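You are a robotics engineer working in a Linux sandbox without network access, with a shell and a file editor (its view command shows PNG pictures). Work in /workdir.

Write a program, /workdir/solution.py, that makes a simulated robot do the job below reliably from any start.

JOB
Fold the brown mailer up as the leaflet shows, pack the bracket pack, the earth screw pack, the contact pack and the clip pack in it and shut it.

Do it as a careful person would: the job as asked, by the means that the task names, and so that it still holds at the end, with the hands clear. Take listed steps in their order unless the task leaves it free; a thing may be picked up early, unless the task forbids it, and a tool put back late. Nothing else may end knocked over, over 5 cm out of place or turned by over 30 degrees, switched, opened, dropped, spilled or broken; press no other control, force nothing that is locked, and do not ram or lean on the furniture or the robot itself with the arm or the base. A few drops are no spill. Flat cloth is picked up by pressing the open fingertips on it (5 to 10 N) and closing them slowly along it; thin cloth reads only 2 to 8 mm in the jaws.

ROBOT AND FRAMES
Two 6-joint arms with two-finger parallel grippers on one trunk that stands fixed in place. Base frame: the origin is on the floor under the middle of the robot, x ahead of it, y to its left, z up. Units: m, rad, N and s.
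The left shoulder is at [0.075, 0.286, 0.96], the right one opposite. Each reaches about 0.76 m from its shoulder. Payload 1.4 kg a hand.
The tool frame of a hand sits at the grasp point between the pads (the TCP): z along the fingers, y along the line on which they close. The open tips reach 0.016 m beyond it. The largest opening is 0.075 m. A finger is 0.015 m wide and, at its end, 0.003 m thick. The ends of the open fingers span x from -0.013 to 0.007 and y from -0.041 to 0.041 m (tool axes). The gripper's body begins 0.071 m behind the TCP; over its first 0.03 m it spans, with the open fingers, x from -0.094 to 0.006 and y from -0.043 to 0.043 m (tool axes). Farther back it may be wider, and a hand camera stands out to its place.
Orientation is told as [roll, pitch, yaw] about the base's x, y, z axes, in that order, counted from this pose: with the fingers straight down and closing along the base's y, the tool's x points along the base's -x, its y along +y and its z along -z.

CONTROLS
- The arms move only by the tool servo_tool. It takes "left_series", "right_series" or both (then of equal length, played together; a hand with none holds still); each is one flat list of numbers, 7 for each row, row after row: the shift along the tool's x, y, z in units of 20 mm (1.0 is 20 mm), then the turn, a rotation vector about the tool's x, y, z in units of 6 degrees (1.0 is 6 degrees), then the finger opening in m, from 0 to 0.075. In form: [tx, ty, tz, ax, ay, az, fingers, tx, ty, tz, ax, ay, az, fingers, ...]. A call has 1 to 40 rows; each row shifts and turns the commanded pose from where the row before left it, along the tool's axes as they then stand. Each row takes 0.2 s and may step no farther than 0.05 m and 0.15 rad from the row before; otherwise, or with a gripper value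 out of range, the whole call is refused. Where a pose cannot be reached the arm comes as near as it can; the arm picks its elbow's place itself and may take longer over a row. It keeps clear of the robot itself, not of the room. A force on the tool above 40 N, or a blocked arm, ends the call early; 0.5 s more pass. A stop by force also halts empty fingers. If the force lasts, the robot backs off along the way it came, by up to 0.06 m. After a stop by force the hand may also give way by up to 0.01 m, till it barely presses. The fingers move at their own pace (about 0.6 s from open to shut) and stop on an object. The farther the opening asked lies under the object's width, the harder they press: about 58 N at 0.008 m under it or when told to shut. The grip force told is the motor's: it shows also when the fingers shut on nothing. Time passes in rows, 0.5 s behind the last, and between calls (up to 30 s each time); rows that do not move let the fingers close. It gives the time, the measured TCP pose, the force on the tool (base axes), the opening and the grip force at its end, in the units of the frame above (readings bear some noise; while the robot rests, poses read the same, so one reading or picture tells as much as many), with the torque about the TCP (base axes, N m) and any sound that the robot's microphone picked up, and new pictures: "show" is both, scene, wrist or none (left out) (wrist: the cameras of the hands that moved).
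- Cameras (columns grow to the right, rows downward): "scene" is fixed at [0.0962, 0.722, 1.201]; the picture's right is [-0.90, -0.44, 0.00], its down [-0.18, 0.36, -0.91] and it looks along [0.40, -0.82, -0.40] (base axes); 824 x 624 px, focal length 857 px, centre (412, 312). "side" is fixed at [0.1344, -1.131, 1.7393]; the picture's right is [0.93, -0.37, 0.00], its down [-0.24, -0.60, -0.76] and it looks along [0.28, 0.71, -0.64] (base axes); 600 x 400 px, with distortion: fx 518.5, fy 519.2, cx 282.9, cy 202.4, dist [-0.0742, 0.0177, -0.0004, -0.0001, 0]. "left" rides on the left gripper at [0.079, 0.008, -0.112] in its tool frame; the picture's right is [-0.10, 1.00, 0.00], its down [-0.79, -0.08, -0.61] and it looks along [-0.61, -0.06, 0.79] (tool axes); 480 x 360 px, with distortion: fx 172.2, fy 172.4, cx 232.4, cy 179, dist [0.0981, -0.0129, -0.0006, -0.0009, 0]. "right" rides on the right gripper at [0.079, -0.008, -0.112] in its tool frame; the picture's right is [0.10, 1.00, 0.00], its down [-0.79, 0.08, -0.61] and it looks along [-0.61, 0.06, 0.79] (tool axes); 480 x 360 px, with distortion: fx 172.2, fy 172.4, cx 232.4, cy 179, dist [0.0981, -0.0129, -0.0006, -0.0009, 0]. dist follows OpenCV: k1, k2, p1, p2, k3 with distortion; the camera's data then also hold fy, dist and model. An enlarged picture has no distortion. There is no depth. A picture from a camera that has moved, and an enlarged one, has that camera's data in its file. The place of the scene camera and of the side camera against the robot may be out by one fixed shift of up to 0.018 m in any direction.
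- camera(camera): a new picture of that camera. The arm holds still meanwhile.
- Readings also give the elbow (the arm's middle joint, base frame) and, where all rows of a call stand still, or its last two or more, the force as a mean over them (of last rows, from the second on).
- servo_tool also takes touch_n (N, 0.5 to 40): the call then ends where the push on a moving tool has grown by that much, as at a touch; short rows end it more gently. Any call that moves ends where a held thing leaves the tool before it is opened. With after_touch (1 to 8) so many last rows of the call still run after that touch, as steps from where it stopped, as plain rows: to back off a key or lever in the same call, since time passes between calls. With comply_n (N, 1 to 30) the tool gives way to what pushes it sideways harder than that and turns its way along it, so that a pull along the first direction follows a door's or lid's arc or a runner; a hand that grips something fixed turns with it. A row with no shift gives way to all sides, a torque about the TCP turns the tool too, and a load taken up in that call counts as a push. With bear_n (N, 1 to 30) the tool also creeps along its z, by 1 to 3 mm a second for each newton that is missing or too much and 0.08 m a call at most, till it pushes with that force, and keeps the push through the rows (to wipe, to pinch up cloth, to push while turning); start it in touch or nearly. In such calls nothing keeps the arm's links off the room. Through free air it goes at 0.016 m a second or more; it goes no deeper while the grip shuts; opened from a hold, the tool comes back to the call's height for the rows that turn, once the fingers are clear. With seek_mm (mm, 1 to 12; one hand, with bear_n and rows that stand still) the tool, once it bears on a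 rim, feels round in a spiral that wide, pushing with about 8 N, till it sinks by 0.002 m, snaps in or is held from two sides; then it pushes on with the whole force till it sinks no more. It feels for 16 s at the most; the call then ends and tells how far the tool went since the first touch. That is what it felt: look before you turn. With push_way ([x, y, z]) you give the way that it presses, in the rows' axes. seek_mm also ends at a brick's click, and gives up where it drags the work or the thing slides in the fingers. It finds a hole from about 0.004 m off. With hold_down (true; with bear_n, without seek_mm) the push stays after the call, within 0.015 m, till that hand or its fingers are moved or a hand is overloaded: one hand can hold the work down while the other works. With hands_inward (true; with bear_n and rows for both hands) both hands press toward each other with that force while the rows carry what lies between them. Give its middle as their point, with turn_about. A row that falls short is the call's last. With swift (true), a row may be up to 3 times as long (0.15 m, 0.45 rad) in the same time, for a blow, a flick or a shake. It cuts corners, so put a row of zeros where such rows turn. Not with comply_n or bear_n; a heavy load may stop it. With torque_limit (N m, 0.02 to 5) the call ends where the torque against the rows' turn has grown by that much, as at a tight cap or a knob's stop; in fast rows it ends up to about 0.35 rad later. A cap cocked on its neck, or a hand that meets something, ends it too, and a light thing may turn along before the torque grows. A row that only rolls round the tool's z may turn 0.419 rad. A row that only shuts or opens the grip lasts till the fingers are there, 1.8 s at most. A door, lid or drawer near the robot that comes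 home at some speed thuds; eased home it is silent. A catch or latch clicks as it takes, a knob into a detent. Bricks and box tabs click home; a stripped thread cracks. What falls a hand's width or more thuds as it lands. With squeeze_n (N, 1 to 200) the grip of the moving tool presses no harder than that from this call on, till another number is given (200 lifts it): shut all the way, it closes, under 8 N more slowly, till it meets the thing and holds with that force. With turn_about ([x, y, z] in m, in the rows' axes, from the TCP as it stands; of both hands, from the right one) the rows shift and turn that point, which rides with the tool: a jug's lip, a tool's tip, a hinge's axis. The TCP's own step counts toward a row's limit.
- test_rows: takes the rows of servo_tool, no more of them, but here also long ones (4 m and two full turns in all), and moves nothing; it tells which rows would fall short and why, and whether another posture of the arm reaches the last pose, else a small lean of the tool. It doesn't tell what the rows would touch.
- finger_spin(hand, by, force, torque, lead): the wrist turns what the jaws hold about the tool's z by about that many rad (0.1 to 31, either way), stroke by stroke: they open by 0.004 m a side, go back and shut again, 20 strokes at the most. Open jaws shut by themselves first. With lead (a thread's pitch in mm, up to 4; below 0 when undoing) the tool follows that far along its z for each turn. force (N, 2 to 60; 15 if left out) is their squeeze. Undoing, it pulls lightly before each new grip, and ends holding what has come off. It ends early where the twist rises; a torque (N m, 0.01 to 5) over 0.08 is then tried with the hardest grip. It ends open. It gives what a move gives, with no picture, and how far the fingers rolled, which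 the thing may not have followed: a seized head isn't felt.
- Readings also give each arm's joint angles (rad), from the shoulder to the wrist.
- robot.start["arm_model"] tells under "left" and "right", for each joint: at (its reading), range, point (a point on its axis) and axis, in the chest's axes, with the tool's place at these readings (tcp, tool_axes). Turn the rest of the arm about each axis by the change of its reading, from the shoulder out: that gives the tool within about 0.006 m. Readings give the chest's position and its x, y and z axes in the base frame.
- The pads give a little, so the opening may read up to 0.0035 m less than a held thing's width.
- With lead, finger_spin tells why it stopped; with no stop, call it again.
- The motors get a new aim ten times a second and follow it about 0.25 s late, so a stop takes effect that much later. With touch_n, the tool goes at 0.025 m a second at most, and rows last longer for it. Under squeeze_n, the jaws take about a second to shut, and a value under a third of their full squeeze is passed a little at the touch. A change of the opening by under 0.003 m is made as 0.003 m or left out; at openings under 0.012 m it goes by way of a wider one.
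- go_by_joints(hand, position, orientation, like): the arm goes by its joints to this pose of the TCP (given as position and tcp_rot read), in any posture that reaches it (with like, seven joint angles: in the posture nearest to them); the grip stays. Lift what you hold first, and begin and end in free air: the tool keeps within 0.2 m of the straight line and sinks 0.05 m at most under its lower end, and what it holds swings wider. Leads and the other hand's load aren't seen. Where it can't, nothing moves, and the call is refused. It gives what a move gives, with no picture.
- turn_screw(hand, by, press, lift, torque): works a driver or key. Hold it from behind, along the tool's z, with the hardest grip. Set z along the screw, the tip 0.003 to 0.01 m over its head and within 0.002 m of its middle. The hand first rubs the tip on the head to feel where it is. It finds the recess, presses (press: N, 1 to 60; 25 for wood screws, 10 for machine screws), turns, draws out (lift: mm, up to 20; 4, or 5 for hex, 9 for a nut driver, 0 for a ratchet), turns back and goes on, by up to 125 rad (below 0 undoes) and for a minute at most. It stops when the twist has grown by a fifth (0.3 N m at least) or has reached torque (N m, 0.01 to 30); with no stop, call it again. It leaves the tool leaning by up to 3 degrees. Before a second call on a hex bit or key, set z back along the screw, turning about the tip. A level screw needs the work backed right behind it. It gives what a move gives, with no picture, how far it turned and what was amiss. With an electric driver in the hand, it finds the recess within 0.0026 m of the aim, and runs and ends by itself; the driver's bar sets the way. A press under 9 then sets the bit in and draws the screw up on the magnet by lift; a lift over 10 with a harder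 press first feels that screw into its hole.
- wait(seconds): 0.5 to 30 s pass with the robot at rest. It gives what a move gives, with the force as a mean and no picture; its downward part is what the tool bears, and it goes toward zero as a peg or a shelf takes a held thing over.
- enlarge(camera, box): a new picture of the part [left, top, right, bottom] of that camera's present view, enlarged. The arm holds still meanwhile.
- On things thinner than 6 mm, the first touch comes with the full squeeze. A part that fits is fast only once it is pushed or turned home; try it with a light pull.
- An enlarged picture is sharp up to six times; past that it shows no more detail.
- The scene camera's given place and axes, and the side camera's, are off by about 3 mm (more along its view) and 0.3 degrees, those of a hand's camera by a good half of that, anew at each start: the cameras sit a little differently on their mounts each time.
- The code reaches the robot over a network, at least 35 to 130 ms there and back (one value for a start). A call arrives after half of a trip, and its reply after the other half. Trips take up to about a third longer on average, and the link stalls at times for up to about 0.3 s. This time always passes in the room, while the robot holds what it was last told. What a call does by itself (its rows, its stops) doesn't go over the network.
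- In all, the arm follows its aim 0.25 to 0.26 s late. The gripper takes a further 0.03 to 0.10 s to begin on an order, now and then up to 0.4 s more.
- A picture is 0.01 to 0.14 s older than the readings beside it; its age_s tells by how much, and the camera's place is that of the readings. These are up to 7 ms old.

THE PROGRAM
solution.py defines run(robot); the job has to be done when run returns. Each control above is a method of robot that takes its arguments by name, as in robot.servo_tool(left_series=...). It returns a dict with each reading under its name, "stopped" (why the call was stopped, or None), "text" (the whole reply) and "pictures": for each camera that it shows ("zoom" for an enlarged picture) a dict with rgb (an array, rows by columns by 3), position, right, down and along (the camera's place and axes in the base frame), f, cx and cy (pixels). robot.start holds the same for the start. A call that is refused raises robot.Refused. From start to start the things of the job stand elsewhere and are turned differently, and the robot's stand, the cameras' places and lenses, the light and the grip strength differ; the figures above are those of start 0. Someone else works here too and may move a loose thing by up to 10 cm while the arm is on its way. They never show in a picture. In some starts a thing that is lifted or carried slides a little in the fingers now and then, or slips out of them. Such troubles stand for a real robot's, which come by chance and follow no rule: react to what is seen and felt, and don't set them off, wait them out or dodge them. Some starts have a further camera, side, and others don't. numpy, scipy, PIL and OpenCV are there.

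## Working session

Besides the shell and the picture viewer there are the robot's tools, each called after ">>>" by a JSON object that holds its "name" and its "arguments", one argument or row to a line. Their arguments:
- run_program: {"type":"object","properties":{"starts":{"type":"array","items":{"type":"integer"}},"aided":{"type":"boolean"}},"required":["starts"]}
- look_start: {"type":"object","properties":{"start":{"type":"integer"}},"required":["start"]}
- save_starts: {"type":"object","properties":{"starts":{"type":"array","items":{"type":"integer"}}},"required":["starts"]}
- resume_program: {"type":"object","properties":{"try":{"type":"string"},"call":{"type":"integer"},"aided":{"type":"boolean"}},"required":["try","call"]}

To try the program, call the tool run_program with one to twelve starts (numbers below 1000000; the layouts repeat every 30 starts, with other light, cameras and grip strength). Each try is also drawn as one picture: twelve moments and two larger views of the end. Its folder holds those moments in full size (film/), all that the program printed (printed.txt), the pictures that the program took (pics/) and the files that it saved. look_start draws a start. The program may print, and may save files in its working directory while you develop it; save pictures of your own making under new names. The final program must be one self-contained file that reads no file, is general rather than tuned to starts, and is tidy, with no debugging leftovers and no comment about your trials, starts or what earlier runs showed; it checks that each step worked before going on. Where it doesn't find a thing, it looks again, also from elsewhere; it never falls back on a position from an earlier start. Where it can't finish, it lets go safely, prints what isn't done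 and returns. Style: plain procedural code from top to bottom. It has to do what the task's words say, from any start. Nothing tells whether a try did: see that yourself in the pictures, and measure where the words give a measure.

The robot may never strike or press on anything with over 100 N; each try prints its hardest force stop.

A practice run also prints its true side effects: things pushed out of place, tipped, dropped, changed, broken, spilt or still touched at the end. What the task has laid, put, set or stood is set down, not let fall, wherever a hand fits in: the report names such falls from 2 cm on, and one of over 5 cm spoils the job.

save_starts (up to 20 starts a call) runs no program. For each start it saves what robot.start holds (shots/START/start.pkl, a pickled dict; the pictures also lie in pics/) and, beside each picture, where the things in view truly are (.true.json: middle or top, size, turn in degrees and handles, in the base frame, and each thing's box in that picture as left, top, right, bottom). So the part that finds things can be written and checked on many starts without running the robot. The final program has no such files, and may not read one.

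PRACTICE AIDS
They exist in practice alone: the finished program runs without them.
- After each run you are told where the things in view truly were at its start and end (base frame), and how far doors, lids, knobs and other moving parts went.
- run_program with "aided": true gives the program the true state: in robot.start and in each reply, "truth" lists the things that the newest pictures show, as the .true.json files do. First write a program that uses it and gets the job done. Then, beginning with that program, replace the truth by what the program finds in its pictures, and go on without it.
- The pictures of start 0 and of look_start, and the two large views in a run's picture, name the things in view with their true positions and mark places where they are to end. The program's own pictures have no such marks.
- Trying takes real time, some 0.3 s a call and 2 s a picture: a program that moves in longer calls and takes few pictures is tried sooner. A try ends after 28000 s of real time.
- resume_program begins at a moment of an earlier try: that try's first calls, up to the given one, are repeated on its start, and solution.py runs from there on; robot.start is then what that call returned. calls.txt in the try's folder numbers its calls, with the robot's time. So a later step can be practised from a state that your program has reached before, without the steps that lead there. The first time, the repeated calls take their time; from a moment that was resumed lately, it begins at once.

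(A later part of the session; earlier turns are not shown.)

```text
truly, parts that move: brown mailer right front ear turns from 90 (shut) to 0 (open) degrees: -0 at the start, -5.3 to 147.1 on the way, 89.5 at the end; brown mailer left back ear turns from 90 (shut) to 0 (open) degrees: 0 at the start, -46.3 to 141.7 on the way, 89.6 at the end; brown mailer left outer wall turns from 90 (shut) to 0 (open) degrees: 0 at the start, -0.6 to 90.4 on the way, 89.6 at the end; brown mailer left wall top turns from 90 (shut) to 0 (open) degrees: 0 at the start, -0.2 to 92.2 on the way, 81.2 at the end; brown mailer left inner wall turns from 90 (shut) to 0 (open) degrees: 0 at the start, -0.2 to 116.4 on the way, 98.1 at the end; brown mailer right outer wall turns from 90 (shut) to 0 (open) degrees: 0 at the start, 0 to 90.4 on the way, 89.6 at the end; brown mailer right wall top turns from 90 (shut) to 0 (open) degrees: 0 at the start, -0.5 to 98.9 on the way, 92.7 at the end; brown mailer right inner wall turns from 90 (shut) to 0 (open) degrees: 0 at the start, 0 to 110.9 on the way, 86.6 at the end
The mailer is folded, packed and shut.

start 124: the program ran to its end; ended at 1083 s after 608 calls; force stops 0; side effects: none; picture: runs/062_start124/film.png
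truly, at the start (base frame, m): brown mailer middle [0.381, -0.036, 0.741], turned -102.0 degrees; bracket pack middle [0.344, 0.355, 0.752], turned 114.0 degrees; brown mailer inside top [0.385, -0.037, 0.743], turned -102.0 degrees; earth screw pack middle [0.278, 0.245, 0.749], turned 175.0 degrees; contact pack middle [0.286, -0.368, 0.75], turned 25.0 degrees; clip pack middle [0.488, -0.277, 0.749], turned -176.0 degrees; brown mailer right wall top middle [0.347, -0.203, 0.741], turned to 0.0 degrees (shut 90.0, open 0.0); brown mailer right outer wall middle [0.354, -0.169, 0.741], turned to 0.0 degrees (shut 90.0, open 0.0); brown mailer right inner wall middle [0.34, -0.236, 0.741], turned to 0.0 degrees (shut 90.0, open 0.0); brown mailer right back ear middle [0.445, -0.18, 0.741], turned to 0.0 degrees (shut 90.0, open 0.0); brown mailer right front ear middle [0.266, -0.143, 0.741], turned to -0.0 degrees (shut 90.0, open 0.0); brown mailer left front ear middle [0.318, 0.107, 0.741], turned to -0.0 degrees (shut 90.0, open 0.0); brown mailer left wall top middle [0.416, 0.13, 0.741], turned to 0.0 degrees (shut 90.0, open 0.0); brown mailer left outer wall middle [0.409, 0.096, 0.741], turned to 0.0 degrees (shut 90.0, open 0.0); brown mailer back wall middle [0.473, -0.055, 0.741], turned to -0.0 degrees (shut 90.0, open 0.0); brown mailer front wall middle [0.291, -0.018, 0.741], turned to 0.0 degrees (shut 90.0, open 0.0)
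truly, at the end (base frame, m): brown mailer middle [0.432, -0.028, 0.741], turned -88.0 degrees; bracket pack middle [0.47, -0.024, 0.755], turned 92.0 degrees; brown mailer inside top [0.436, -0.028, 0.743], turned -88.0 degrees; earth screw pack middle [0.419, 0.023, 0.752], turned -178.0 degrees; contact pack middle [0.417, -0.032, 0.753], turned 3.0 degrees; clip pack middle [0.426, -0.082, 0.752], turned -177.0 degrees; brown mailer right wall top middle [0.435, -0.128, 0.805], turned to 90.4 degrees (shut 90.0, open 0.0); brown mailer right outer wall middle [0.436, -0.132, 0.773], turned to 89.6 degrees (shut 90.0, open 0.0); brown mailer right inner wall middle [0.435, -0.125, 0.773], turned to 88.9 degrees (shut 90.0, open 0.0); brown mailer right lid wing middle [0.435, -0.119, 0.779], turned to 91.9 degrees (shut 90.0, open 0.0); brown mailer right back ear middle [0.469, -0.127, 0.771], turned to 89.6 degrees (shut 90.0, open 0.0); brown mailer left wall top middle [0.429, 0.072, 0.805], turned to 81.5 degrees (shut 90.0, open 0.0); brown mailer left front ear middle [0.395, 0.071, 0.772], turned to 89.5 degrees (shut 90.0, open 0.0); leaflet middle [0.653, -0.412, 0.883], turned -89.0 degrees; brown mailer left outer wall middle [0.429, 0.075, 0.773], turned to 89.6 degrees (shut 90.0, open 0.0); brown mailer left inner wall middle [0.429, 0.068, 0.774], turned to 97.8 degrees (shut 90.0, open 0.0)
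truly, parts that move: brown mailer right wall top turns from 90 (shut) to 0 (open) degrees: 0 at the start, -0.4 to 99.6 on the way, 90.4 at the end; brown mailer right outer wall turns from 90 (shut) to 0 (open) degrees: 0 at the start, 0 to 90.4 on the way, 89.6 at the end; brown mailer right inner wall turns from 90 (shut) to 0 (open) degrees: 0 at the start, 0 to 109.7 on the way, 88.9 at the end; brown mailer right back ear turns from 90 (shut) to 0 (open) degrees: 0 at the start, -26.3 to 147.8 on the way, 89.6 at the end; brown mailer right front ear turns from 90 (shut) to 0 (open) degrees: -0 at the start, -1.9 to 143.6 on the way, 89.5 at the end; brown mailer left front ear turns from 90 (shut) to 0 (open) degrees: -0 at the start, -1.9 to 153.3 on the way, 89.5 at the end; brown mailer left wall top turns from 90 (shut) to 0 (open) degrees: 0 at the start, -0.3 to 99.3 on the way, 81.5 at the end; brown mailer left outer wall turns from 90 (shut) to 0 (open) degrees: 0 at the start, 0 to 90.5 on the way, 89.6 at the end
The mailer is folded, packed and shut.

start 126: the program ran to its end; ended at 1130 s after 617 calls; force stops 0; side effects: none; picture: runs/062_start126/film.png
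truly, at the start (base frame, m): brown mailer middle [0.377, -0.044, 0.741], turned -79.0 degrees; bracket pack middle [0.428, 0.373, 0.752], turned 152.0 degrees; brown mailer inside top [0.381, -0.043, 0.743], turned -79.0 degrees; earth screw pack middle [0.471, 0.214, 0.749], turned 98.0 degrees; contact pack middle [0.315, -0.369, 0.75], turned 47.0 degrees; clip pack middle [0.293, -0.293, 0.749], turned 5.0 degrees; brown mailer left wall top middle [0.345, 0.123, 0.741], turned to 0.0 degrees (shut 90.0, open 0.0); brown mailer left outer wall middle [0.352, 0.089, 0.741], turned to 0.0 degrees (shut 90.0, open 0.0); brown mailer left inner wall middle [0.339, 0.156, 0.741], turned to 0.0 degrees (shut 90.0, open 0.0); brown mailer left front ear middle [0.263, 0.064, 0.741], turned to -0.0 degrees (shut 90.0, open 0.0); brown mailer left back ear middle [0.443, 0.098, 0.741], turned to 0.0 degrees (shut 90.0, open 0.0); brown mailer right front ear middle [0.311, -0.186, 0.741], turned to -0.0 degrees (shut 90.0, open 0.0); brown mailer front wall middle [0.286, -0.062, 0.741], turned to 0.0 degrees (shut 90.0, open 0.0); brown mailer right outer wall middle [0.403, -0.177, 0.741], turned to 0.0 degrees (shut 90.0, open 0.0); brown mailer right wall top middle [0.41, -0.211, 0.741], turned to 0.0 degrees (shut 90.0, open 0.0); brown mailer back wall middle [0.469, -0.026, 0.741], turned to -0.0 degrees (shut 90.0, open 0.0)
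truly, at the end (base frame, m): brown mailer middle [0.431, -0.034, 0.741], turned -89.0 degrees; bracket pack middle [0.47, -0.034, 0.755], turned 91.0 degrees; brown mailer inside top [0.435, -0.034, 0.743], turned -89.0 degrees; earth screw pack middle [0.42, 0.016, 0.752], turned -180.0 degrees; contact pack middle [0.42, -0.036, 0.753], turned 1.0 degrees; clip pack middle [0.414, -0.083, 0.752], turned 0.0 degrees; brown mailer right wall top middle [0.432, -0.134, 0.805], turned to 85.5 degrees (shut 90.0, open 0.0); brown mailer right front ear middle [0.398, -0.135, 0.772], turned to 89.5 degrees (shut 90.0, open 0.0); brown mailer right outer wall middle [0.432, -0.138, 0.773], turned to 89.6 degrees (shut 90.0, open 0.0); brown mailer right inner wall middle [0.432, -0.13, 0.774], turned to 93.8 degrees (shut 90.0, open 0.0); brown mailer right lid wing middle [0.432, -0.124, 0.779], turned to 94.1 degrees (shut 90.0, open 0.0); brown mailer right back ear middle [0.465, -0.134, 0.771], turned to 89.6 degrees (shut 90.0, open 0.0); brown mailer left wall top middle [0.429, 0.066, 0.805], turned to 81.3 degrees (shut 90.0, open 0.0); brown mailer left front ear middle [0.395, 0.066, 0.772], turned to 89.5 degrees (shut 90.0, open 0.0); brown mailer left outer wall middle [0.429, 0.069, 0.773], turned to 89.6 degrees (shut 90.0, open 0.0); brown mailer left inner wall middle [0.429, 0.062, 0.775], turned to 97.9 degrees (shut 90.0, open 0.0)
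truly, parts that move: brown mailer left wall top turns from 90 (shut) to 0 (open) degrees: 0 at the start, -0.4 to 98.4 on the way, 81.3 at the end; brown mailer left outer wall turns from 90 (shut) to 0 (open) degrees: 0 at the start, 0 to 90.4 on the way, 89.6 at the end; brown mailer left inner wall turns from 90 (shut) to 0 (open) degrees: 0 at the start, -0.2 to 113.1 on the way, 97.9 at the end; brown mailer left front ear turns from 90 (shut) to 0 (open) degrees: -0 at the start, -2.6 to 151.8 on the way, 89.5 at the end; brown mailer left back ear turns from 90 (shut) to 0 (open) degrees: 0 at the start, -41.5 to 146 on the way, 89.6 at the end; brown mailer right front ear turns from 90 (shut) to 0 (open) degrees: -0 at the start, -2.6 to 156.7 on the way, 89.5 at the end; brown mailer front wall turns from 90 (shut) to 0 (open) degrees: 0 at the start, 0 to 135.7 on the way, 89.3 at the end; brown mailer right outer wall turns from 90 (shut) to 0 (open) degrees: 0 at the start, 0 to 90.4 on the way, 89.6 at the end
The mailer is folded, packed and shut.

start 127: the program ran to its end; ended at 1074 s after 591 calls; force stops 0; side effects: none; picture: runs/062_start127/film.png
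truly, at the start (base frame, m): brown mailer middle [0.422, -0.083, 0.741], turned -104.0 degrees; bracket pack middle [0.308, 0.215, 0.752], turned 130.0 degrees; brown mailer inside top [0.426, -0.084, 0.743], turned -104.0 degrees; earth screw pack middle [0.379, 0.345, 0.749], turned 148.0 degrees; contact pack middle [0.449, -0.394, 0.75], turned 122.0 degrees; clip pack middle [0.551, -0.362, 0.749], turned 29.0 degrees; brown mailer left front ear middle [0.365, 0.063, 0.741], turned to -0.0 degrees (shut 90.0, open 0.0); brown mailer left wall top middle [0.464, 0.082, 0.741], turned to 0.0 degrees (shut 90.0, open 0.0); brown mailer left outer wall middle [0.456, 0.048, 0.741], turned to 0.0 degrees (shut 90.0, open 0.0); brown mailer left inner wall middle [0.473, 0.115, 0.741], turned to 0.0 degrees (shut 90.0, open 0.0); brown mailer front wall middle [0.332, -0.06, 0.741], turned to 0.0 degrees (shut 90.0, open 0.0); brown mailer left back ear middle [0.543, 0.018, 0.741], turned to 0.0 degrees (shut 90.0, open 0.0); brown mailer right inner wall middle [0.371, -0.281, 0.741], turned to 0.0 degrees (shut 90.0, open 0.0); brown mailer back wall middle [0.512, -0.106, 0.741], turned to -0.0 degrees (shut 90.0, open 0.0); brown mailer right front ear middle [0.302, -0.183, 0.741], turned to -0.0 degrees (shut 90.0, open 0.0); brown mailer right wall top middle [0.38, -0.247, 0.741], turned to 0.0 degrees (shut 90.0, open 0.0)
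truly, at the end (base frame, m): brown mailer middle [0.428, -0.033, 0.741], turned -89.0 degrees; bracket pack middle [0.462, -0.032, 0.755], turned 91.0 degrees; brown mailer inside top [0.432, -0.033, 0.743], turned -89.0 degrees; earth screw pack middle [0.413, 0.017, 0.752], turned 180.0 degrees; contact pack middle [0.409, -0.036, 0.753], turned -179.0 degrees; clip pack middle [0.412, -0.085, 0.752], turned 2.0 degrees; brown mailer right wall top middle [0.429, -0.133, 0.804], turned to 92.8 degrees (shut 90.0, open 0.0); brown mailer right front ear middle [0.395, -0.134, 0.772], turned to 89.5 degrees (shut 90.0, open 0.0); brown mailer right outer wall middle [0.429, -0.137, 0.773], turned to 89.6 degrees (shut 90.0, open 0.0); brown mailer right inner wall middle [0.429, -0.129, 0.773], turned to 86.5 degrees (shut 90.0, open 0.0); brown mailer right lid wing middle [0.429, -0.123, 0.779], turned to 95.8 degrees (shut 90.0, open 0.0); brown mailer right back ear middle [0.463, -0.133, 0.771], turned to 89.6 degrees (shut 90.0, open 0.0); brown mailer left wall top middle [0.426, 0.067, 0.805], turned to 80.8 degrees (shut 90.0, open 0.0); brown mailer left front ear middle [0.392, 0.066, 0.772], turned to 89.5 degrees (shut 90.0, open 0.0); brown mailer left outer wall middle [0.426, 0.07, 0.773], turned to 89.6 degrees (shut 90.0, open 0.0); brown mailer left inner wall middle [0.426, 0.063, 0.775], turned to 98.5 degrees (shut 90.0, open 0.0)
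truly, parts that move: brown mailer left front ear turns from 90 (shut) to 0 (open) degrees: -0 at the start, -3 to 151.3 on the way, 89.5 at the end; brown mailer left wall top turns from 90 (shut) to 0 (open) degrees: 0 at the start, -0.3 to 98.3 on the way, 80.8 at the end; brown mailer left outer wall turns from 90 (shut) to 0 (open) degrees: 0 at the start, -0.6 to 90.4 on the way, 89.6 at the end; brown mailer left inner wall turns from 90 (shut) to 0 (open) degrees: 0 at the start, -0.2 to 112.1 on the way, 98.5 at the end; brown mailer front wall turns from 90 (shut) to 0 (open) degrees: 0 at the start, 0 to 136 on the way, 89.2 at the end; brown mailer left back ear turns from 90 (shut) to 0 (open) degrees: 0 at the start, -43.3 to 148 on the way, 89.6 at the end; brown mailer right inner wall turns from 90 (shut) to 0 (open) degrees: 0 at the start, 0 to 111.9 on the way, 86.5 at the end; brown mailer back wall turns from 90 (shut) to 0 (open) degrees: -0 at the start, -0 to 152.5 on the way, 91.2 at the end
The mailer is folded, packed and shut.

start 129: the program ran to its end; ended at 1056 s after 580 calls; force stops 1, the hardest at 40 N; side effects: none; picture: runs/062_start129/film.png
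truly, at the start (base frame, m): brown mailer middle [0.495, 0.137, 0.741], turned -144.0 degrees; bracket pack middle [0.436, 0.445, 0.752], turned -90.0 degrees; brown mailer inside top [0.497, 0.134, 0.743], turned -144.0 degrees; earth screw pack middle [0.614, 0.394, 0.749], turned 156.0 degrees; contact pack middle [0.425, -0.451, 0.75], turned -124.0 degrees; clip pack middle [0.323, -0.223, 0.749], turned 24.0 degrees; brown mailer right front ear middle [0.338, 0.137, 0.741], turned to -0.0 degrees (shut 90.0, open 0.0); brown mailer front wall middle [0.441, 0.212, 0.741], turned to 0.0 degrees (shut 90.0, open 0.0); brown mailer right outer wall middle [0.386, 0.058, 0.741], turned to 0.0 degrees (shut 90.0, open 0.0); brown mailer right wall top middle [0.358, 0.038, 0.741], turned to 0.0 degrees (shut 90.0, open 0.0); brown mailer right inner wall middle [0.33, 0.017, 0.741], turned to 0.0 degrees (shut 90.0, open 0.0); brown mailer right back ear middle [0.446, -0.012, 0.741], turned to 0.0 degrees (shut 90.0, open 0.0); brown mailer left front ear middle [0.545, 0.286, 0.741], turned to -0.0 degrees (shut 90.0, open 0.0); brown mailer back wall middle [0.55, 0.062, 0.741], turned to -0.0 degrees (shut 90.0, open 0.0); brown mailer left outer wall middle [0.604, 0.217, 0.741], turned to 0.0 degrees (shut 90.0, open 0.0); brown mailer right lid wing middle [0.51, -0.081, 0.741], turned to 0.0 degrees (shut 90.0, open 0.0)
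truly, at the end (base frame, m): brown mailer middle [0.436, -0.026, 0.741], turned -88.0 degrees; brown mailer inside top [0.44, -0.026, 0.743], turned -88.0 degrees; earth screw pack middle [0.425, 0.023, 0.752], turned -178.0 degrees; contact pack middle [0.424, -0.025, 0.753], turned -177.0 degrees; clip pack middle [0.426, -0.077, 0.752], turned 3.0 degrees; brown mailer right wall top middle [0.439, -0.126, 0.805], turned to 85.4 degrees (shut 90.0, open 0.0); brown mailer right front ear middle [0.405, -0.127, 0.772], turned to 89.5 degrees (shut 90.0, open 0.0); brown mailer right outer wall middle [0.44, -0.129, 0.773], turned to 89.6 degrees (shut 90.0, open 0.0); brown mailer right inner wall middle [0.439, -0.122, 0.774], turned to 93.9 degrees (shut 90.0, open 0.0); brown mailer right lid wing middle [0.439, -0.116, 0.779], turned to 94.6 degrees (shut 90.0, open 0.0); brown mailer right back ear middle [0.473, -0.125, 0.771], turned to 89.6 degrees (shut 90.0, open 0.0); brown mailer left wall top middle [0.432, 0.074, 0.805], turned to 81.2 degrees (shut 90.0, open 0.0); brown mailer left front ear middle [0.397, 0.073, 0.772], turned to 89.5 degrees (shut 90.0, open 0.0); brown mailer left outer wall middle [0.432, 0.078, 0.773], turned to 89.6 degrees (shut 90.0, open 0.0); brown mailer left inner wall middle [0.432, 0.07, 0.775], turned to 98.0 degrees (shut 90.0, open 0.0); brown mailer left lid wing middle [0.432, 0.065, 0.779], turned to 93.6 degrees (shut 90.0, open 0.0)
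truly, parts that move: brown mailer right front ear turns from 90 (shut) to 0 (open) degrees: -0 at the start, -0 to 144.9 on the way, 89.5 at the end; brown mailer front wall turns from 90 (shut) to 0 (open) degrees: 0 at the start, 0 to 133.8 on the way, 89.2 at the end; brown mailer right outer wall turns from 90 (shut) to 0 (open) degrees: 0 at the start, -0.1 to 90.5 on the way, 89.6 at the end; brown mailer right wall top turns from 90 (shut) to 0 (open) degrees: 0 at the start, -0.5 to 99.1 on the way, 85.4 at the end; brown mailer right inner wall turns from 90 (shut) to 0 (open) degrees: 0 at the start, 0 to 116.2 on the way, 93.9 at the end; brown mailer right back ear turns from 90 (shut) to 0 (open) degrees: 0 at the start, -18.8 to 157.6 on the way, 89.6 at the end; brown mailer left front ear turns from 90 (shut) to 0 (open) degrees: -0 at the start, -0.1 to 147.9 on the way, 89.5 at the end; brown mailer back wall turns from 90 (shut) to 0 (open) degrees: -0 at the start, -0 to 152.4 on the way, 91.2 at the end
The mailer is folded, packed and shut.

start 131: the program ran to its end; ended at 1200 s after 642 calls; force stops 1, the hardest at 40 N; side effects: none; picture: runs/062_start131/film.png
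truly, at the start (base frame, m): brown mailer middle [0.303, -0.119, 0.741], turned -93.0 degrees; bracket pack middle [0.247, 0.355, 0.752], turned -67.0 degrees; brown mailer inside top [0.307, -0.119, 0.743], turned -93.0 degrees; earth screw pack middle [0.345, 0.333, 0.749], turned -140.0 degrees; contact pack middle [0.26, -0.523, 0.75], turned -79.0 degrees; clip pack middle [0.451, -0.343, 0.749], turned 31.0 degrees; brown mailer left inner wall middle [0.314, 0.085, 0.741], turned to 0.0 degrees (shut 90.0, open 0.0); brown mailer left wall top middle [0.312, 0.051, 0.741], turned to 0.0 degrees (shut 90.0, open 0.0); brown mailer left outer wall middle [0.31, 0.016, 0.741], turned to 0.0 degrees (shut 90.0, open 0.0); brown mailer left back ear middle [0.401, 0.003, 0.741], turned to 0.0 degrees (shut 90.0, open 0.0); brown mailer left front ear middle [0.218, 0.014, 0.741], turned to -0.0 degrees (shut 90.0, open 0.0); brown mailer right outer wall middle [0.295, -0.254, 0.741], turned to 0.0 degrees (shut 90.0, open 0.0); brown mailer right wall top middle [0.293, -0.288, 0.741], turned to 0.0 degrees (shut 90.0, open 0.0); brown mailer left lid wing middle [0.494, -0.014, 0.741], turned to 0.0 degrees (shut 90.0, open 0.0); brown mailer right inner wall middle [0.291, -0.323, 0.741], turned to 0.0 degrees (shut 90.0, open 0.0); brown mailer right back ear middle [0.387, -0.251, 0.741], turned to 0.0 degrees (shut 90.0, open 0.0)
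truly, at the end (base frame, m): brown mailer middle [0.422, -0.039, 0.741], turned -88.0 degrees; bracket pack middle [0.456, -0.04, 0.755], turned -88.0 degrees; brown mailer inside top [0.426, -0.039, 0.743], turned -88.0 degrees; contact pack middle [0.407, -0.044, 0.753], turned 1.0 degrees; clip pack middle [0.411, -0.091, 0.752], turned 2.0 degrees; brown mailer right wall top middle [0.425, -0.14, 0.805], turned to 82.8 degrees (shut 90.0, open 0.0); brown mailer right front ear middle [0.39, -0.141, 0.772], turned to 89.5 degrees (shut 90.0, open 0.0); brown mailer right outer wall middle [0.425, -0.143, 0.773], turned to 89.6 degrees (shut 90.0, open 0.0); brown mailer right inner wall middle [0.425, -0.136, 0.774], turned to 96.5 degrees (shut 90.0, open 0.0); brown mailer right lid wing middle [0.425, -0.13, 0.779], turned to 93.7 degrees (shut 90.0, open 0.0); leaflet middle [0.603, -0.46, 0.883], turned -91.0 degrees; brown mailer right back ear middle [0.458, -0.139, 0.771], turned to 89.6 degrees (shut 90.0, open 0.0); brown mailer left wall top middle [0.419, 0.061, 0.804], turned to 91.7 degrees (shut 90.0, open 0.0); brown mailer left outer wall middle [0.419, 0.064, 0.773], turned to 89.6 degrees (shut 90.0, open 0.0); brown mailer left inner wall middle [0.419, 0.057, 0.773], turned to 87.7 degrees (shut 90.0, open 0.0); brown mailer left lid wing middle [0.419, 0.051, 0.779], turned to 92.6 degrees (shut 90.0, open 0.0)
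truly, parts that move: brown mailer left inner wall turns from 90 (shut) to 0 (open) degrees: 0 at the start, -0.2 to 114 on the way, 87.7 at the end; brown mailer left wall top turns from 90 (shut) to 0 (open) degrees: 0 at the start, -0.2 to 95.4 on the way, 91.7 at the end; brown mailer left outer wall turns from 90 (shut) to 0 (open) degrees: 0 at the start, -0.6 to 90.4 on the way, 89.6 at the end; brown mailer left back ear turns from 90 (shut) to 0 (open) degrees: 0 at the start, -38.1 to 145.5 on the way, 89.6 at the end; brown mailer left front ear turns from 90 (shut) to 0 (open) degrees: -0 at the start, -3.6 to 151.3 on the way, 89.5 at the end; brown mailer right outer wall turns from 90 (shut) to 0 (open) degrees: 0 at the start, 0 to 90.4 on the way, 89.6 at the end; brown mailer right wall top turns from 90 (shut) to 0 (open) degrees: 0 at the start, -0.5 to 98.1 on the way, 82.8 at the end; brown mailer left lid wing turns from 90 (shut) to 0 (open) degrees: 0 at the start, -0.9 to 165.9 on the way, 92.6 at the end
The mailer is folded, packed and shut.

start 133: the program ran to its end; ended at 1257 s after 696 calls; force stops 0; side effects: none; picture: runs/062_start133/film.png
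truly, at the start (base frame, m): brown mailer middle [0.428, 0.031, 0.741], turned 170.0 degrees; bracket pack middle [0.272, 0.365, 0.752], turned -37.0 degrees; brown mailer inside top [0.428, 0.027, 0.743], turned 170.0 degrees; earth screw pack middle [0.489, 0.254, 0.749], turned 31.0 degrees; contact pack middle [0.43, -0.35, 0.75], turned -104.0 degrees; clip pack middle [0.41, -0.465, 0.749], turned 108.0 degrees; brown mailer right front ear middle [0.318, 0.143, 0.741], turned to -0.0 degrees (shut 90.0, open 0.0); brown mailer right outer wall middle [0.295, 0.054, 0.741], turned to 0.0 degrees (shut 90.0, open 0.0); brown mailer right wall top middle [0.261, 0.059, 0.741], turned to 0.0 degrees (shut 90.0, open 0.0); brown mailer right lid wing middle [0.283, -0.133, 0.741], turned to 0.0 degrees (shut 90.0, open 0.0); brown mailer right inner wall middle [0.227, 0.065, 0.741], turned to 0.0 degrees (shut 90.0, open 0.0); brown mailer right back ear middle [0.287, -0.038, 0.741], turned to 0.0 degrees (shut 90.0, open 0.0); brown mailer front wall middle [0.444, 0.122, 0.741], turned to 0.0 degrees (shut 90.0, open 0.0); brown mailer lid middle [0.397, -0.151, 0.741], turned to -0.0 degrees (shut 90.0, open 0.0); brown mailer back wall middle [0.413, -0.061, 0.741], turned to -0.0 degrees (shut 90.0, open 0.0); brown mailer tuck flap middle [0.382, -0.238, 0.741], turned to -0.0 degrees (shut 90.0, open 0.0)
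truly, at the end (base frame, m): brown mailer middle [0.417, -0.027, 0.741], turned -88.0 degrees; bracket pack middle [0.456, -0.028, 0.755], turned -87.0 degrees; brown mailer inside top [0.421, -0.027, 0.743], turned -88.0 degrees; earth screw pack middle [0.403, 0.021, 0.752], turned 2.0 degrees; contact pack middle [0.406, -0.028, 0.753], turned -177.0 degrees; clip pack middle [0.408, -0.078, 0.752], turned -178.0 degrees; brown mailer right wall top middle [0.421, -0.127, 0.805], turned to 83.8 degrees (shut 90.0, open 0.0); brown mailer right front ear middle [0.386, -0.128, 0.772], turned to 89.5 degrees (shut 90.0, open 0.0); brown mailer right outer wall middle [0.421, -0.13, 0.773], turned to 89.6 degrees (shut 90.0, open 0.0); brown mailer right inner wall middle [0.421, -0.123, 0.774], turned to 95.5 degrees (shut 90.0, open 0.0); brown mailer right lid wing middle [0.421, -0.117, 0.779], turned to 93.5 degrees (shut 90.0, open 0.0); leaflet middle [0.628, -0.384, 0.883], turned -95.0 degrees; brown mailer right back ear middle [0.454, -0.126, 0.771], turned to 89.6 degrees (shut 90.0, open 0.0); brown mailer left wall top middle [0.413, 0.073, 0.805], turned to 84.5 degrees (shut 90.0, open 0.0); brown mailer left front ear middle [0.379, 0.072, 0.772], turned to 89.5 degrees (shut 90.0, open 0.0); brown mailer left outer wall middle [0.413, 0.076, 0.773], turned to 89.6 degrees (shut 90.0, open 0.0)
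truly, parts that move: brown mailer right front ear turns from 90 (shut) to 0 (open) degrees: -0 at the start, -3.7 to 142.8 on the way, 89.5 at the end; brown mailer right outer wall turns from 90 (shut) to 0 (open) degrees: 0 at the start, 0 to 90.4 on the way, 89.6 at the end; brown mailer right wall top turns from 90 (shut) to 0 (open) degrees: 0 at the start, -0.4 to 99.3 on the way, 83.8 at the end; brown mailer right lid wing turns from 90 (shut) to 0 (open) degrees: 0 at the start, -4.5 to 167.7 on the way, 93.5 at the end; brown mailer right inner wall turns from 90 (shut) to 0 (open) degrees: 0 at the start, 0 to 110.8 on the way, 95.5 at the end; brown mailer right back ear turns from 90 (shut) to 0 (open) degrees: 0 at the start, -18.6 to 157.7 on the way, 89.6 at the end; brown mailer front wall turns from 90 (shut) to 0 (open) degrees: 0 at the start, 0 to 136 on the way, 89.2 at the end; brown mailer lid turns from 90 (shut) to 0 (open) degrees: -0 at the start, -31.3 to 91.1 on the way, 91.1 at the end
The mailer is folded, packed and shut.

start 135: the program ran to its end; ended at 1179 s after 667 calls; force stops 1, the hardest at 40 N; side effects: so brackets was dropped, not set down; bracket pack was let fall 6 cm into its place; picture: runs/062_start135/film.png
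truly, at the start (base frame, m): brown mailer middle [0.321, -0.011, 0.741], turned -97.0 degrees; bracket pack middle [0.215, 0.449, 0.752], turned -86.0 degrees; brown mailer inside top [0.325, -0.011, 0.743], turned -97.0 degrees; earth screw pack middle [0.39, 0.341, 0.749], turned 63.0 degrees; contact pack middle [0.346, -0.305, 0.75], turned -23.0 degrees; clip pack middle [0.22, -0.306, 0.749], turned 160.0 degrees; brown mailer right outer wall middle [0.304, -0.144, 0.741], turned to 0.0 degrees (shut 90.0, open 0.0); brown mailer right back ear middle [0.396, -0.149, 0.741], turned to 0.0 degrees (shut 90.0, open 0.0); brown mailer right wall top middle [0.299, -0.179, 0.741], turned to 0.0 degrees (shut 90.0, open 0.0); brown mailer back wall middle [0.413, -0.023, 0.741], turned to -0.0 degrees (shut 90.0, open 0.0); brown mailer right front ear middle [0.214, -0.125, 0.741], turned to -0.0 degrees (shut 90.0, open 0.0); brown mailer front wall middle [0.229, 0.001, 0.741], turned to 0.0 degrees (shut 90.0, open 0.0); brown mailer right inner wall middle [0.295, -0.213, 0.741], turned to 0.0 degrees (shut 90.0, open 0.0); brown mailer right lid wing middle [0.49, -0.149, 0.741], turned to 0.0 degrees (shut 90.0, open 0.0); brown mailer lid middle [0.504, -0.034, 0.741], turned to -0.0 degrees (shut 90.0, open 0.0); brown mailer left wall top middle [0.343, 0.158, 0.741], turned to 0.0 degrees (shut 90.0, open 0.0)
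truly, at the end (base frame, m): brown mailer middle [0.422, -0.045, 0.741], turned -90.0 degrees; bracket pack middle [0.402, -0.04, 0.755], turned 90.0 degrees; earth screw pack middle [0.407, 0.003, 0.776], turned -2.0 degrees; contact pack middle [0.41, -0.044, 0.777], turned 2.0 degrees; clip pack middle [0.405, -0.092, 0.776], turned 4.0 degrees; brown mailer right wall top middle [0.422, -0.145, 0.805], turned to 85.6 degrees (shut 90.0, open 0.0); brown mailer right front ear middle [0.388, -0.145, 0.772], turned to 89.5 degrees (shut 90.0, open 0.0); brown mailer right outer wall middle [0.422, -0.149, 0.773], turned to 89.6 degrees (shut 90.0, open 0.0); brown mailer right inner wall middle [0.422, -0.142, 0.774], turned to 93.7 degrees (shut 90.0, open 0.0); brown mailer right lid wing middle [0.422, -0.136, 0.779], turned to 93.3 degrees (shut 90.0, open 0.0); leaflet middle [0.61, -0.363, 0.883], turned -94.0 degrees; brown mailer right back ear middle [0.456, -0.145, 0.771], turned to 89.6 degrees (shut 90.0, open 0.0); brown mailer left wall top middle [0.422, 0.055, 0.805], turned to 80.4 degrees (shut 90.0, open 0.0); brown mailer left front ear middle [0.388, 0.055, 0.772], turned to 89.5 degrees (shut 90.0, open 0.0); brown mailer left outer wall middle [0.422, 0.058, 0.773], turned to 89.6 degrees (shut 90.0, open 0.0); brown mailer left inner wall middle [0.422, 0.051, 0.775], turned to 98.9 degrees (shut 90.0, open 0.0)
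truly, parts that move: brown mailer right outer wall turns from 90 (shut) to 0 (open) degrees: 0 at the start, 0 to 90.5 on the way, 89.6 at the end; brown mailer right back ear turns from 90 (shut) to 0 (open) degrees: 0 at the start, -15.2 to 148.7 on the way, 89.6 at the end; brown mailer right wall top turns from 90 (shut) to 0 (open) degrees: 0 at the start, -0.4 to 99.1 on the way, 85.6 at the end; brown mailer back wall turns from 90 (shut) to 0 (open) degrees: -0 at the start, -0 to 150.3 on the way, 91.2 at the end; brown mailer right front ear turns from 90 (shut) to 0 (open) degrees: -0 at the start, -6.6 to 150.3 on the way, 89.5 at the end; brown mailer front wall turns from 90 (shut) to 0 (open) degrees: 0 at the start, 0 to 138 on the way, 89.2 at the end; brown mailer right inner wall turns from 90 (shut) to 0 (open) degrees: 0 at the start, 0 to 114.2 on the way, 93.7 at the end; brown mailer right lid wing turns from 90 (shut) to 0 (open) degrees: 0 at the start, -3.1 to 167.6 on the way, 93.3 at the end
The mailer is folded, packed and shut.

start 140: the program ran to its end; ended at 1204 s after 646 calls; force stops 1, the hardest at 40 N; side effects: none; picture: runs/062_start140/film.png
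truly, at the start (base frame, m): brown mailer middle [0.391, 0.021, 0.741], turned -93.0 degrees; bracket pack middle [0.426, 0.355, 0.752], turned -137.0 degrees; brown mailer inside top [0.395, 0.021, 0.743], turned -93.0 degrees; earth screw pack middle [0.582, 0.207, 0.749], turned -159.0 degrees; contact pack middle [0.422, -0.367, 0.75], turned -88.0 degrees; clip pack middle [0.504, -0.269, 0.749], turned 121.0 degrees; brown mailer right front ear middle [0.293, -0.101, 0.741], turned to -0.0 degrees (shut 90.0, open 0.0); brown mailer left outer wall middle [0.398, 0.156, 0.741], turned to 0.0 degrees (shut 90.0, open 0.0); brown mailer left wall top middle [0.399, 0.191, 0.741], turned to 0.0 degrees (shut 90.0, open 0.0); brown mailer left front ear middle [0.306, 0.153, 0.741], turned to -0.0 degrees (shut 90.0, open 0.0); brown mailer right outer wall middle [0.384, -0.113, 0.741], turned to 0.0 degrees (shut 90.0, open 0.0); brown mailer left inner wall middle [0.401, 0.225, 0.741], turned to 0.0 degrees (shut 90.0, open 0.0); brown mailer right wall top middle [0.383, -0.148, 0.741], turned to 0.0 degrees (shut 90.0, open 0.0); brown mailer right inner wall middle [0.381, -0.182, 0.741], turned to 0.0 degrees (shut 90.0, open 0.0); brown mailer front wall middle [0.298, 0.026, 0.741], turned to 0.0 degrees (shut 90.0, open 0.0); brown mailer left back ear middle [0.489, 0.144, 0.741], turned to 0.0 degrees (shut 90.0, open 0.0)
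truly, at the end (base frame, m): brown mailer middle [0.419, -0.034, 0.741], turned -89.0 degrees; bracket pack middle [0.458, -0.036, 0.755], turned 91.0 degrees; brown mailer inside top [0.423, -0.034, 0.743], turned -89.0 degrees; earth screw pack middle [0.406, 0.015, 0.752], turned -1.0 degrees; contact pack middle [0.409, -0.036, 0.753], turned 1.0 degrees; clip pack middle [0.406, -0.083, 0.752], turned -179.0 degrees; brown mailer right wall top middle [0.421, -0.134, 0.805], turned to 87.0 degrees (shut 90.0, open 0.0); brown mailer right front ear middle [0.387, -0.134, 0.772], turned to 89.5 degrees (shut 90.0, open 0.0); brown mailer right outer wall middle [0.421, -0.137, 0.773], turned to 89.6 degrees (shut 90.0, open 0.0); brown mailer right inner wall middle [0.421, -0.13, 0.774], turned to 92.3 degrees (shut 90.0, open 0.0); brown mailer right lid wing middle [0.421, -0.123, 0.779], turned to 95.7 degrees (shut 90.0, open 0.0); brown mailer right back ear middle [0.455, -0.133, 0.771], turned to 89.6 degrees (shut 90.0, open 0.0); brown mailer left wall top middle [0.417, 0.067, 0.805], turned to 80.9 degrees (shut 90.0, open 0.0); brown mailer left front ear middle [0.383, 0.066, 0.772], turned to 89.5 degrees (shut 90.0, open 0.0); brown mailer left outer wall middle [0.417, 0.07, 0.773], turned to 89.6 degrees (shut 90.0, open 0.0); brown mailer left inner wall middle [0.417, 0.063, 0.775], turned to 98.3 degrees (shut 90.0, open 0.0)
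truly, parts that move: brown mailer right front ear turns from 90 (shut) to 0 (open) degrees: -0 at the start, -3.1 to 149 on the way, 89.5 at the end; brown mailer left outer wall turns from 90 (shut) to 0 (open) degrees: 0 at the start, 0 to 90.5 on the way, 89.6 at the end; brown mailer left wall top turns from 90 (shut) to 0 (open) degrees: 0 at the start, -0.3 to 98.3 on the way, 80.9 at the end; brown mailer left front ear turns from 90 (shut) to 0 (open) degrees: -0 at the start, -3.1 to 154.4 on the way, 89.5 at the end; brown mailer right outer wall turns from 90 (shut) to 0 (open) degrees: 0 at the start, 0 to 90.4 on the way, 89.6 at the end; brown mailer left inner wall turns from 90 (shut) to 0 (open) degrees: 0 at the start, -0.3 to 115.5 on the way, 98.3 at the end; brown mailer right wall top turns from 90 (shut) to 0 (open) degrees: 0 at the start, -0.5 to 98.9 on the way, 87 at the end; brown mailer right inner wall turns from 90 (shut) to 0 (open) degrees: 0 at the start, 0 to 112.6 on the way, 92.3 at the end
The mailer is folded, packed and shut.

start 142: the program ran to its end; ended at 1074 s after 585 calls; force stops 0; side effects: none; picture: runs/062_start142/film.png
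truly, at the start (base frame, m): brown mailer middle [0.44, -0.013, 0.741], turned -97.0 degrees; bracket pack middle [0.455, 0.426, 0.752], turned 129.0 degrees; brown mailer inside top [0.444, -0.013, 0.743], turned -97.0 degrees; earth screw pack middle [0.561, 0.301, 0.749], turned -9.0 degrees; contact pack middle [0.424, -0.361, 0.75], turned -119.0 degrees; clip pack middle [0.616, -0.341, 0.749], turned 7.0 degrees; brown mailer right front ear middle [0.333, -0.127, 0.741], turned to -0.0 degrees (shut 90.0, open 0.0); brown mailer right outer wall middle [0.423, -0.147, 0.741], turned to 0.0 degrees (shut 90.0, open 0.0); brown mailer right wall top middle [0.418, -0.181, 0.741], turned to 0.0 degrees (shut 90.0, open 0.0); brown mailer right inner wall middle [0.414, -0.215, 0.741], turned to 0.0 degrees (shut 90.0, open 0.0); brown mailer front wall middle [0.348, -0.001, 0.741], turned to 0.0 degrees (shut 90.0, open 0.0); brown mailer right back ear middle [0.515, -0.151, 0.741], turned to 0.0 degrees (shut 90.0, open 0.0); brown mailer back wall middle [0.533, -0.025, 0.741], turned to -0.0 degrees (shut 90.0, open 0.0); brown mailer left front ear middle [0.366, 0.125, 0.741], turned to -0.0 degrees (shut 90.0, open 0.0); brown mailer left outer wall middle [0.458, 0.121, 0.741], turned to 0.0 degrees (shut 90.0, open 0.0); brown mailer right lid wing middle [0.609, -0.151, 0.741], turned to 0.0 degrees (shut 90.0, open 0.0)
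truly, at the end (base frame, m): brown mailer middle [0.421, -0.037, 0.741], turned -89.0 degrees; bracket pack middle [0.46, -0.034, 0.755], turned 91.0 degrees; brown mailer inside top [0.425, -0.037, 0.743], turned -89.0 degrees; earth screw pack middle [0.408, 0.014, 0.752], turned 2.0 degrees; contact pack middle [0.41, -0.038, 0.753], turned -176.0 degrees; clip pack middle [0.414, -0.087, 0.752], turned 4.0 degrees; brown mailer right wall top middle [0.423, -0.137, 0.805], turned to 81.4 degrees (shut 90.0, open 0.0); brown mailer right front ear middle [0.389, -0.138, 0.772], turned to 89.5 degrees (shut 90.0, open 0.0); brown mailer right outer wall middle [0.423, -0.14, 0.773], turned to 89.6 degrees (shut 90.0, open 0.0); brown mailer right inner wall middle [0.423, -0.133, 0.775], turned to 97.9 degrees (shut 90.0, open 0.0); brown mailer right lid wing middle [0.423, -0.127, 0.779], turned to 93.4 degrees (shut 90.0, open 0.0); brown mailer right back ear middle [0.456, -0.136, 0.771], turned to 89.6 degrees (shut 90.0, open 0.0); brown mailer left wall top middle [0.419, 0.064, 0.805], turned to 84.1 degrees (shut 90.0, open 0.0); brown mailer left front ear middle [0.384, 0.063, 0.772], turned to 89.5 degrees (shut 90.0, open 0.0); brown mailer left outer wall middle [0.418, 0.067, 0.773], turned to 89.6 degrees (shut 90.0, open 0.0); brown mailer left inner wall middle [0.419, 0.06, 0.774], turned to 95.2 degrees (shut 90.0, open 0.0)
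truly, parts that move: brown mailer right front ear turns from 90 (shut) to 0 (open) degrees: -0 at the start, -5.8 to 153.3 on the way, 89.5 at the end; brown mailer right outer wall turns from 90 (shut) to 0 (open) degrees: 0 at the start, 0 to 90.4 on the way, 89.6 at the end; brown mailer right wall top turns from 90 (shut) to 0 (open) degrees: 0 at the start, -0.4 to 99.2 on the way, 81.4 at the end; brown mailer right inner wall turns from 90 (shut) to 0 (open) degrees: 0 at the start, 0 to 116.8 on the way, 97.9 at the end; brown mailer front wall turns from 90 (shut) to 0 (open) degrees: 0 at the start, 0 to 137.6 on the way, 89.2 at the end; brown mailer right back ear turns from 90 (shut) to 0 (open) degrees: 0 at the start, -20.7 to 154.4 on the way, 89.6 at the end; brown mailer back wall turns from 90 (shut) to 0 (open) degrees: -0 at the start, -0 to 153.3 on the way, 91.2 at the end; brown mailer left front ear turns from 90 (shut) to 0 (open) degrees: -0 at the start, -5.8 to 152.2 on the way, 89.5 at the end
The mailer is folded, packed and shut.
```

```bash
cd /workdir; ls runs/062_start135 runs/062_start135/film; ls runs/062_start135/pics | grep png | tail -50 | tr '\n' ' '; grep -n camera runs/062_start135/calls.txt | tail -45 | tr '\n' ';'
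```

```text
runs/062_start135:
calls.txt
film
film.png
pics
printed.txt
solution.py

runs/062_start135/film:
00_0s.png
01_37s.png
02_91s.png
03_133s.png
04_192s.png
05_268s.png
06_417s.png
07_584s.png
08_722s.png
09_844s.png
10_1044s.png
11_1179s.png
357_left.png 362_left.png 366_left.png 378_left.png 384_left.png 387_left.png 389_left.png 401_left.png 405_left.png 436_left.png 438_left.png 440_left.png 446_left.png 453_right.png 484_right.png 490_right.png 496_left.png 511_left.png 517_right.png 519_left.png 522_left.png 531_left.png 534_left.png 540_right.png 544_right.png 553_left.png 557_left.png 560_left.png 566_right.png 568_right.png 575_left.png 577_left.png 580_right.png 583_right.png 591_left.png 593_left.png 603_right.png 606_right.png 617_left.png 619_left.png 629_right.png 636_left.png 645_right.png 659_right.png 666_right.png 671_left.png 685_left.png 692_right.png 698_left.png 725_left.png 340:340 624.3 s camera;342:342 627.3 s camera;354:354 645.7 s camera;357:357 651.0 s camera;387:387 695.1 s camera;389:389 698.9 s camera;391:391 703.3 s camera;397:397 715.4 s camera;403:403 726.5 s camera;433:433 770.9 s camera;439:439 781.3 s camera;445:445 792.2 s camera;459:459 820.8 s camera;465:465 832.2 s camera;467:467 835.6 s camera;470:470 842.5 s camera;478:478 856.5 s camera;481:481 865.4 s camera;487:487 879.8 s camera;491:491 884.1 s camera;499:499 892.3 s camera;503:503 899.6 s camera;506:506 907.0 s camera;512:512 918.1 s camera;514:514 920.9 s camera;521:521 932.7 s camera;523:523 935.9 s camera;525:525 939.0 s camera;528:528 945.4 s camera;536:536 957.2 s camera;538:538 960.4 s camera;548:548 975.3 s camera;551:551 981.7 s camera;561:561 996.1 s camera;563:563 998.9 s camera;573:573 1012.9 s camera;580:580 1025.2 s camera;589:589 1038.8 s camera;602:602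 1066.1 s camera;609:609 1079.0 s camera;614:614 1087.5 s camera;627:627 1115.2 s camera;634:634 1127.5 s camera;640:640 1137.2 s camera;666:666 1175.6 s camera;
```

View /workdir/runs/062_start135/film.png

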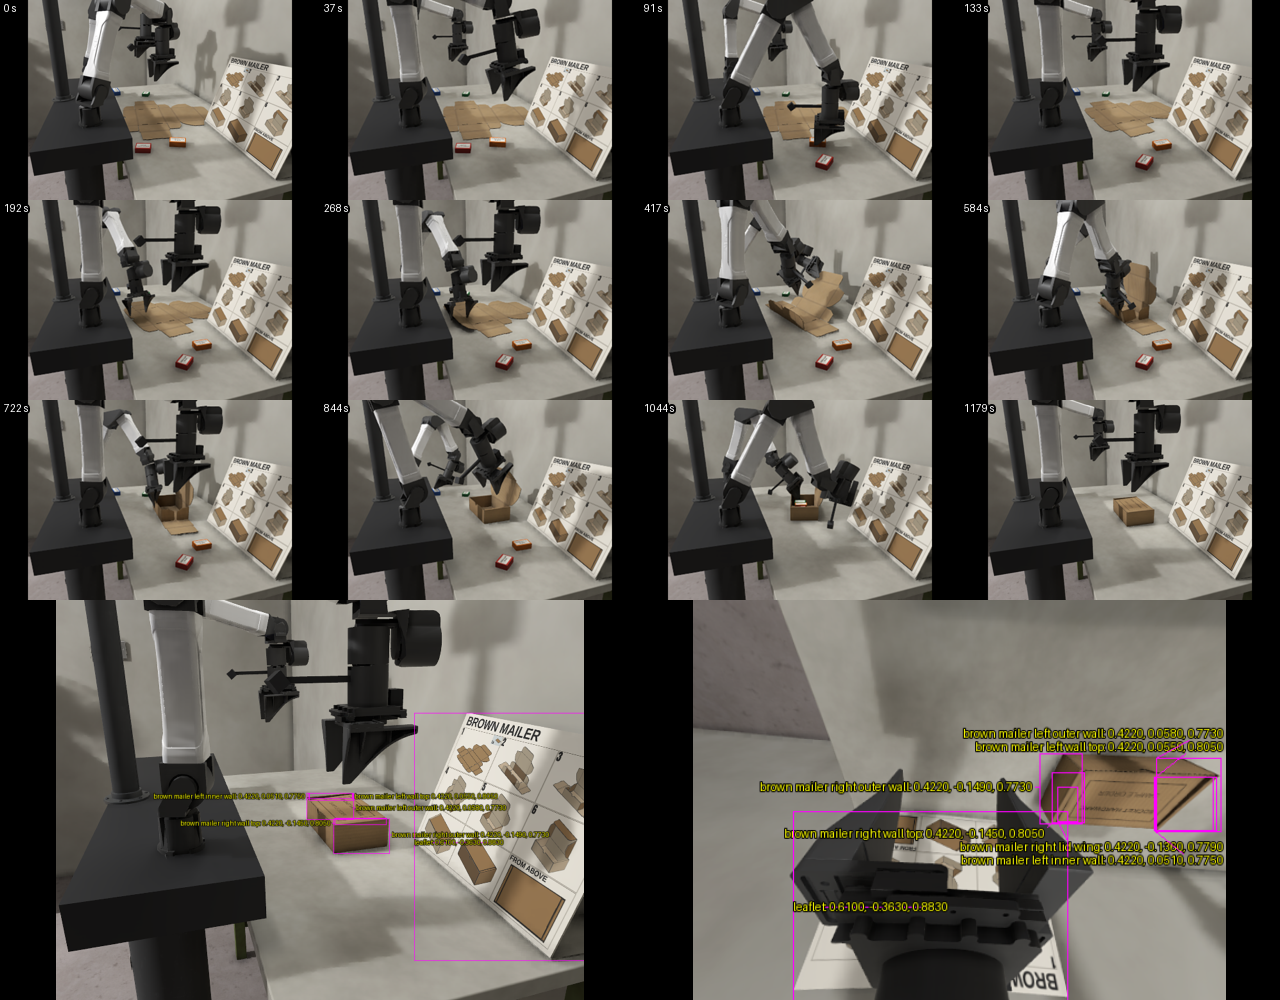

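```bash
cd /workdir; sed -n '478,525p' runs/062_start135/calls.txt | tr '\n' ';'; python - <<'E'
import cv2,numpy as np
d='/workdir/runs/062_start135/pics/'
names=['517_right','519_left','522_left','531_left','534_left','540_right','544_right','553_left','557_left','560_left','566_right','568_right']
ims=[]
for n in names:
    im=cv2.imread(d+n+'.png'); cv2.putText(im,n,(5,20),0,.7,(0,255,255),2); ims.append(im)
cv2.imwrite('/tmp/l.png',np.vstack([np.hstack(ims[i:i+4]) for i in range(0,12,4)]))
E
```

```text
478 856.5 s camera;479 859.6 s servo_tool;480 865.3 s servo_tool;481 865.4 s camera;482 867.0 s servo_tool;483 869.0 s servo_tool;484 871.0 s servo_tool;485 872.4 s servo_tool;486 879.8 s servo_tool;487 879.8 s camera;488 882.5 s servo_tool;489 883.3 s servo_tool;490 884.1 s servo_tool;491 884.1 s camera;492 885.4 s servo_tool;493 886.2 s servo_tool;494 887.0 s servo_tool;495 888.8 s servo_tool;496 890.1 s servo_tool;497 891.4 s servo_tool;498 892.2 s servo_tool;499 892.3 s camera;500 895.6 s servo_tool;501 896.4 s go_by_joints;502 899.6 s servo_tool;503 899.6 s camera;504 902.1 s servo_tool;505 907.0 s servo_tool;506 907.0 s camera;507 908.7 s servo_tool;508 910.7 s servo_tool;509 912.6 s servo_tool;510 914.0 s servo_tool;511 918.0 s servo_tool;512 918.1 s camera;513 920.8 s servo_tool;514 920.9 s camera;515 923.1 s servo_tool;516 924.1 s servo_tool;517 926.3 s servo_tool;518 927.6 s servo_tool;519 929.8 s servo_tool;520 932.6 s servo_tool;521 932.7 s camera;522 935.8 s servo_tool;523 935.9 s camera;524 939.0 s servo_tool;525 939.0 s camera;
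```

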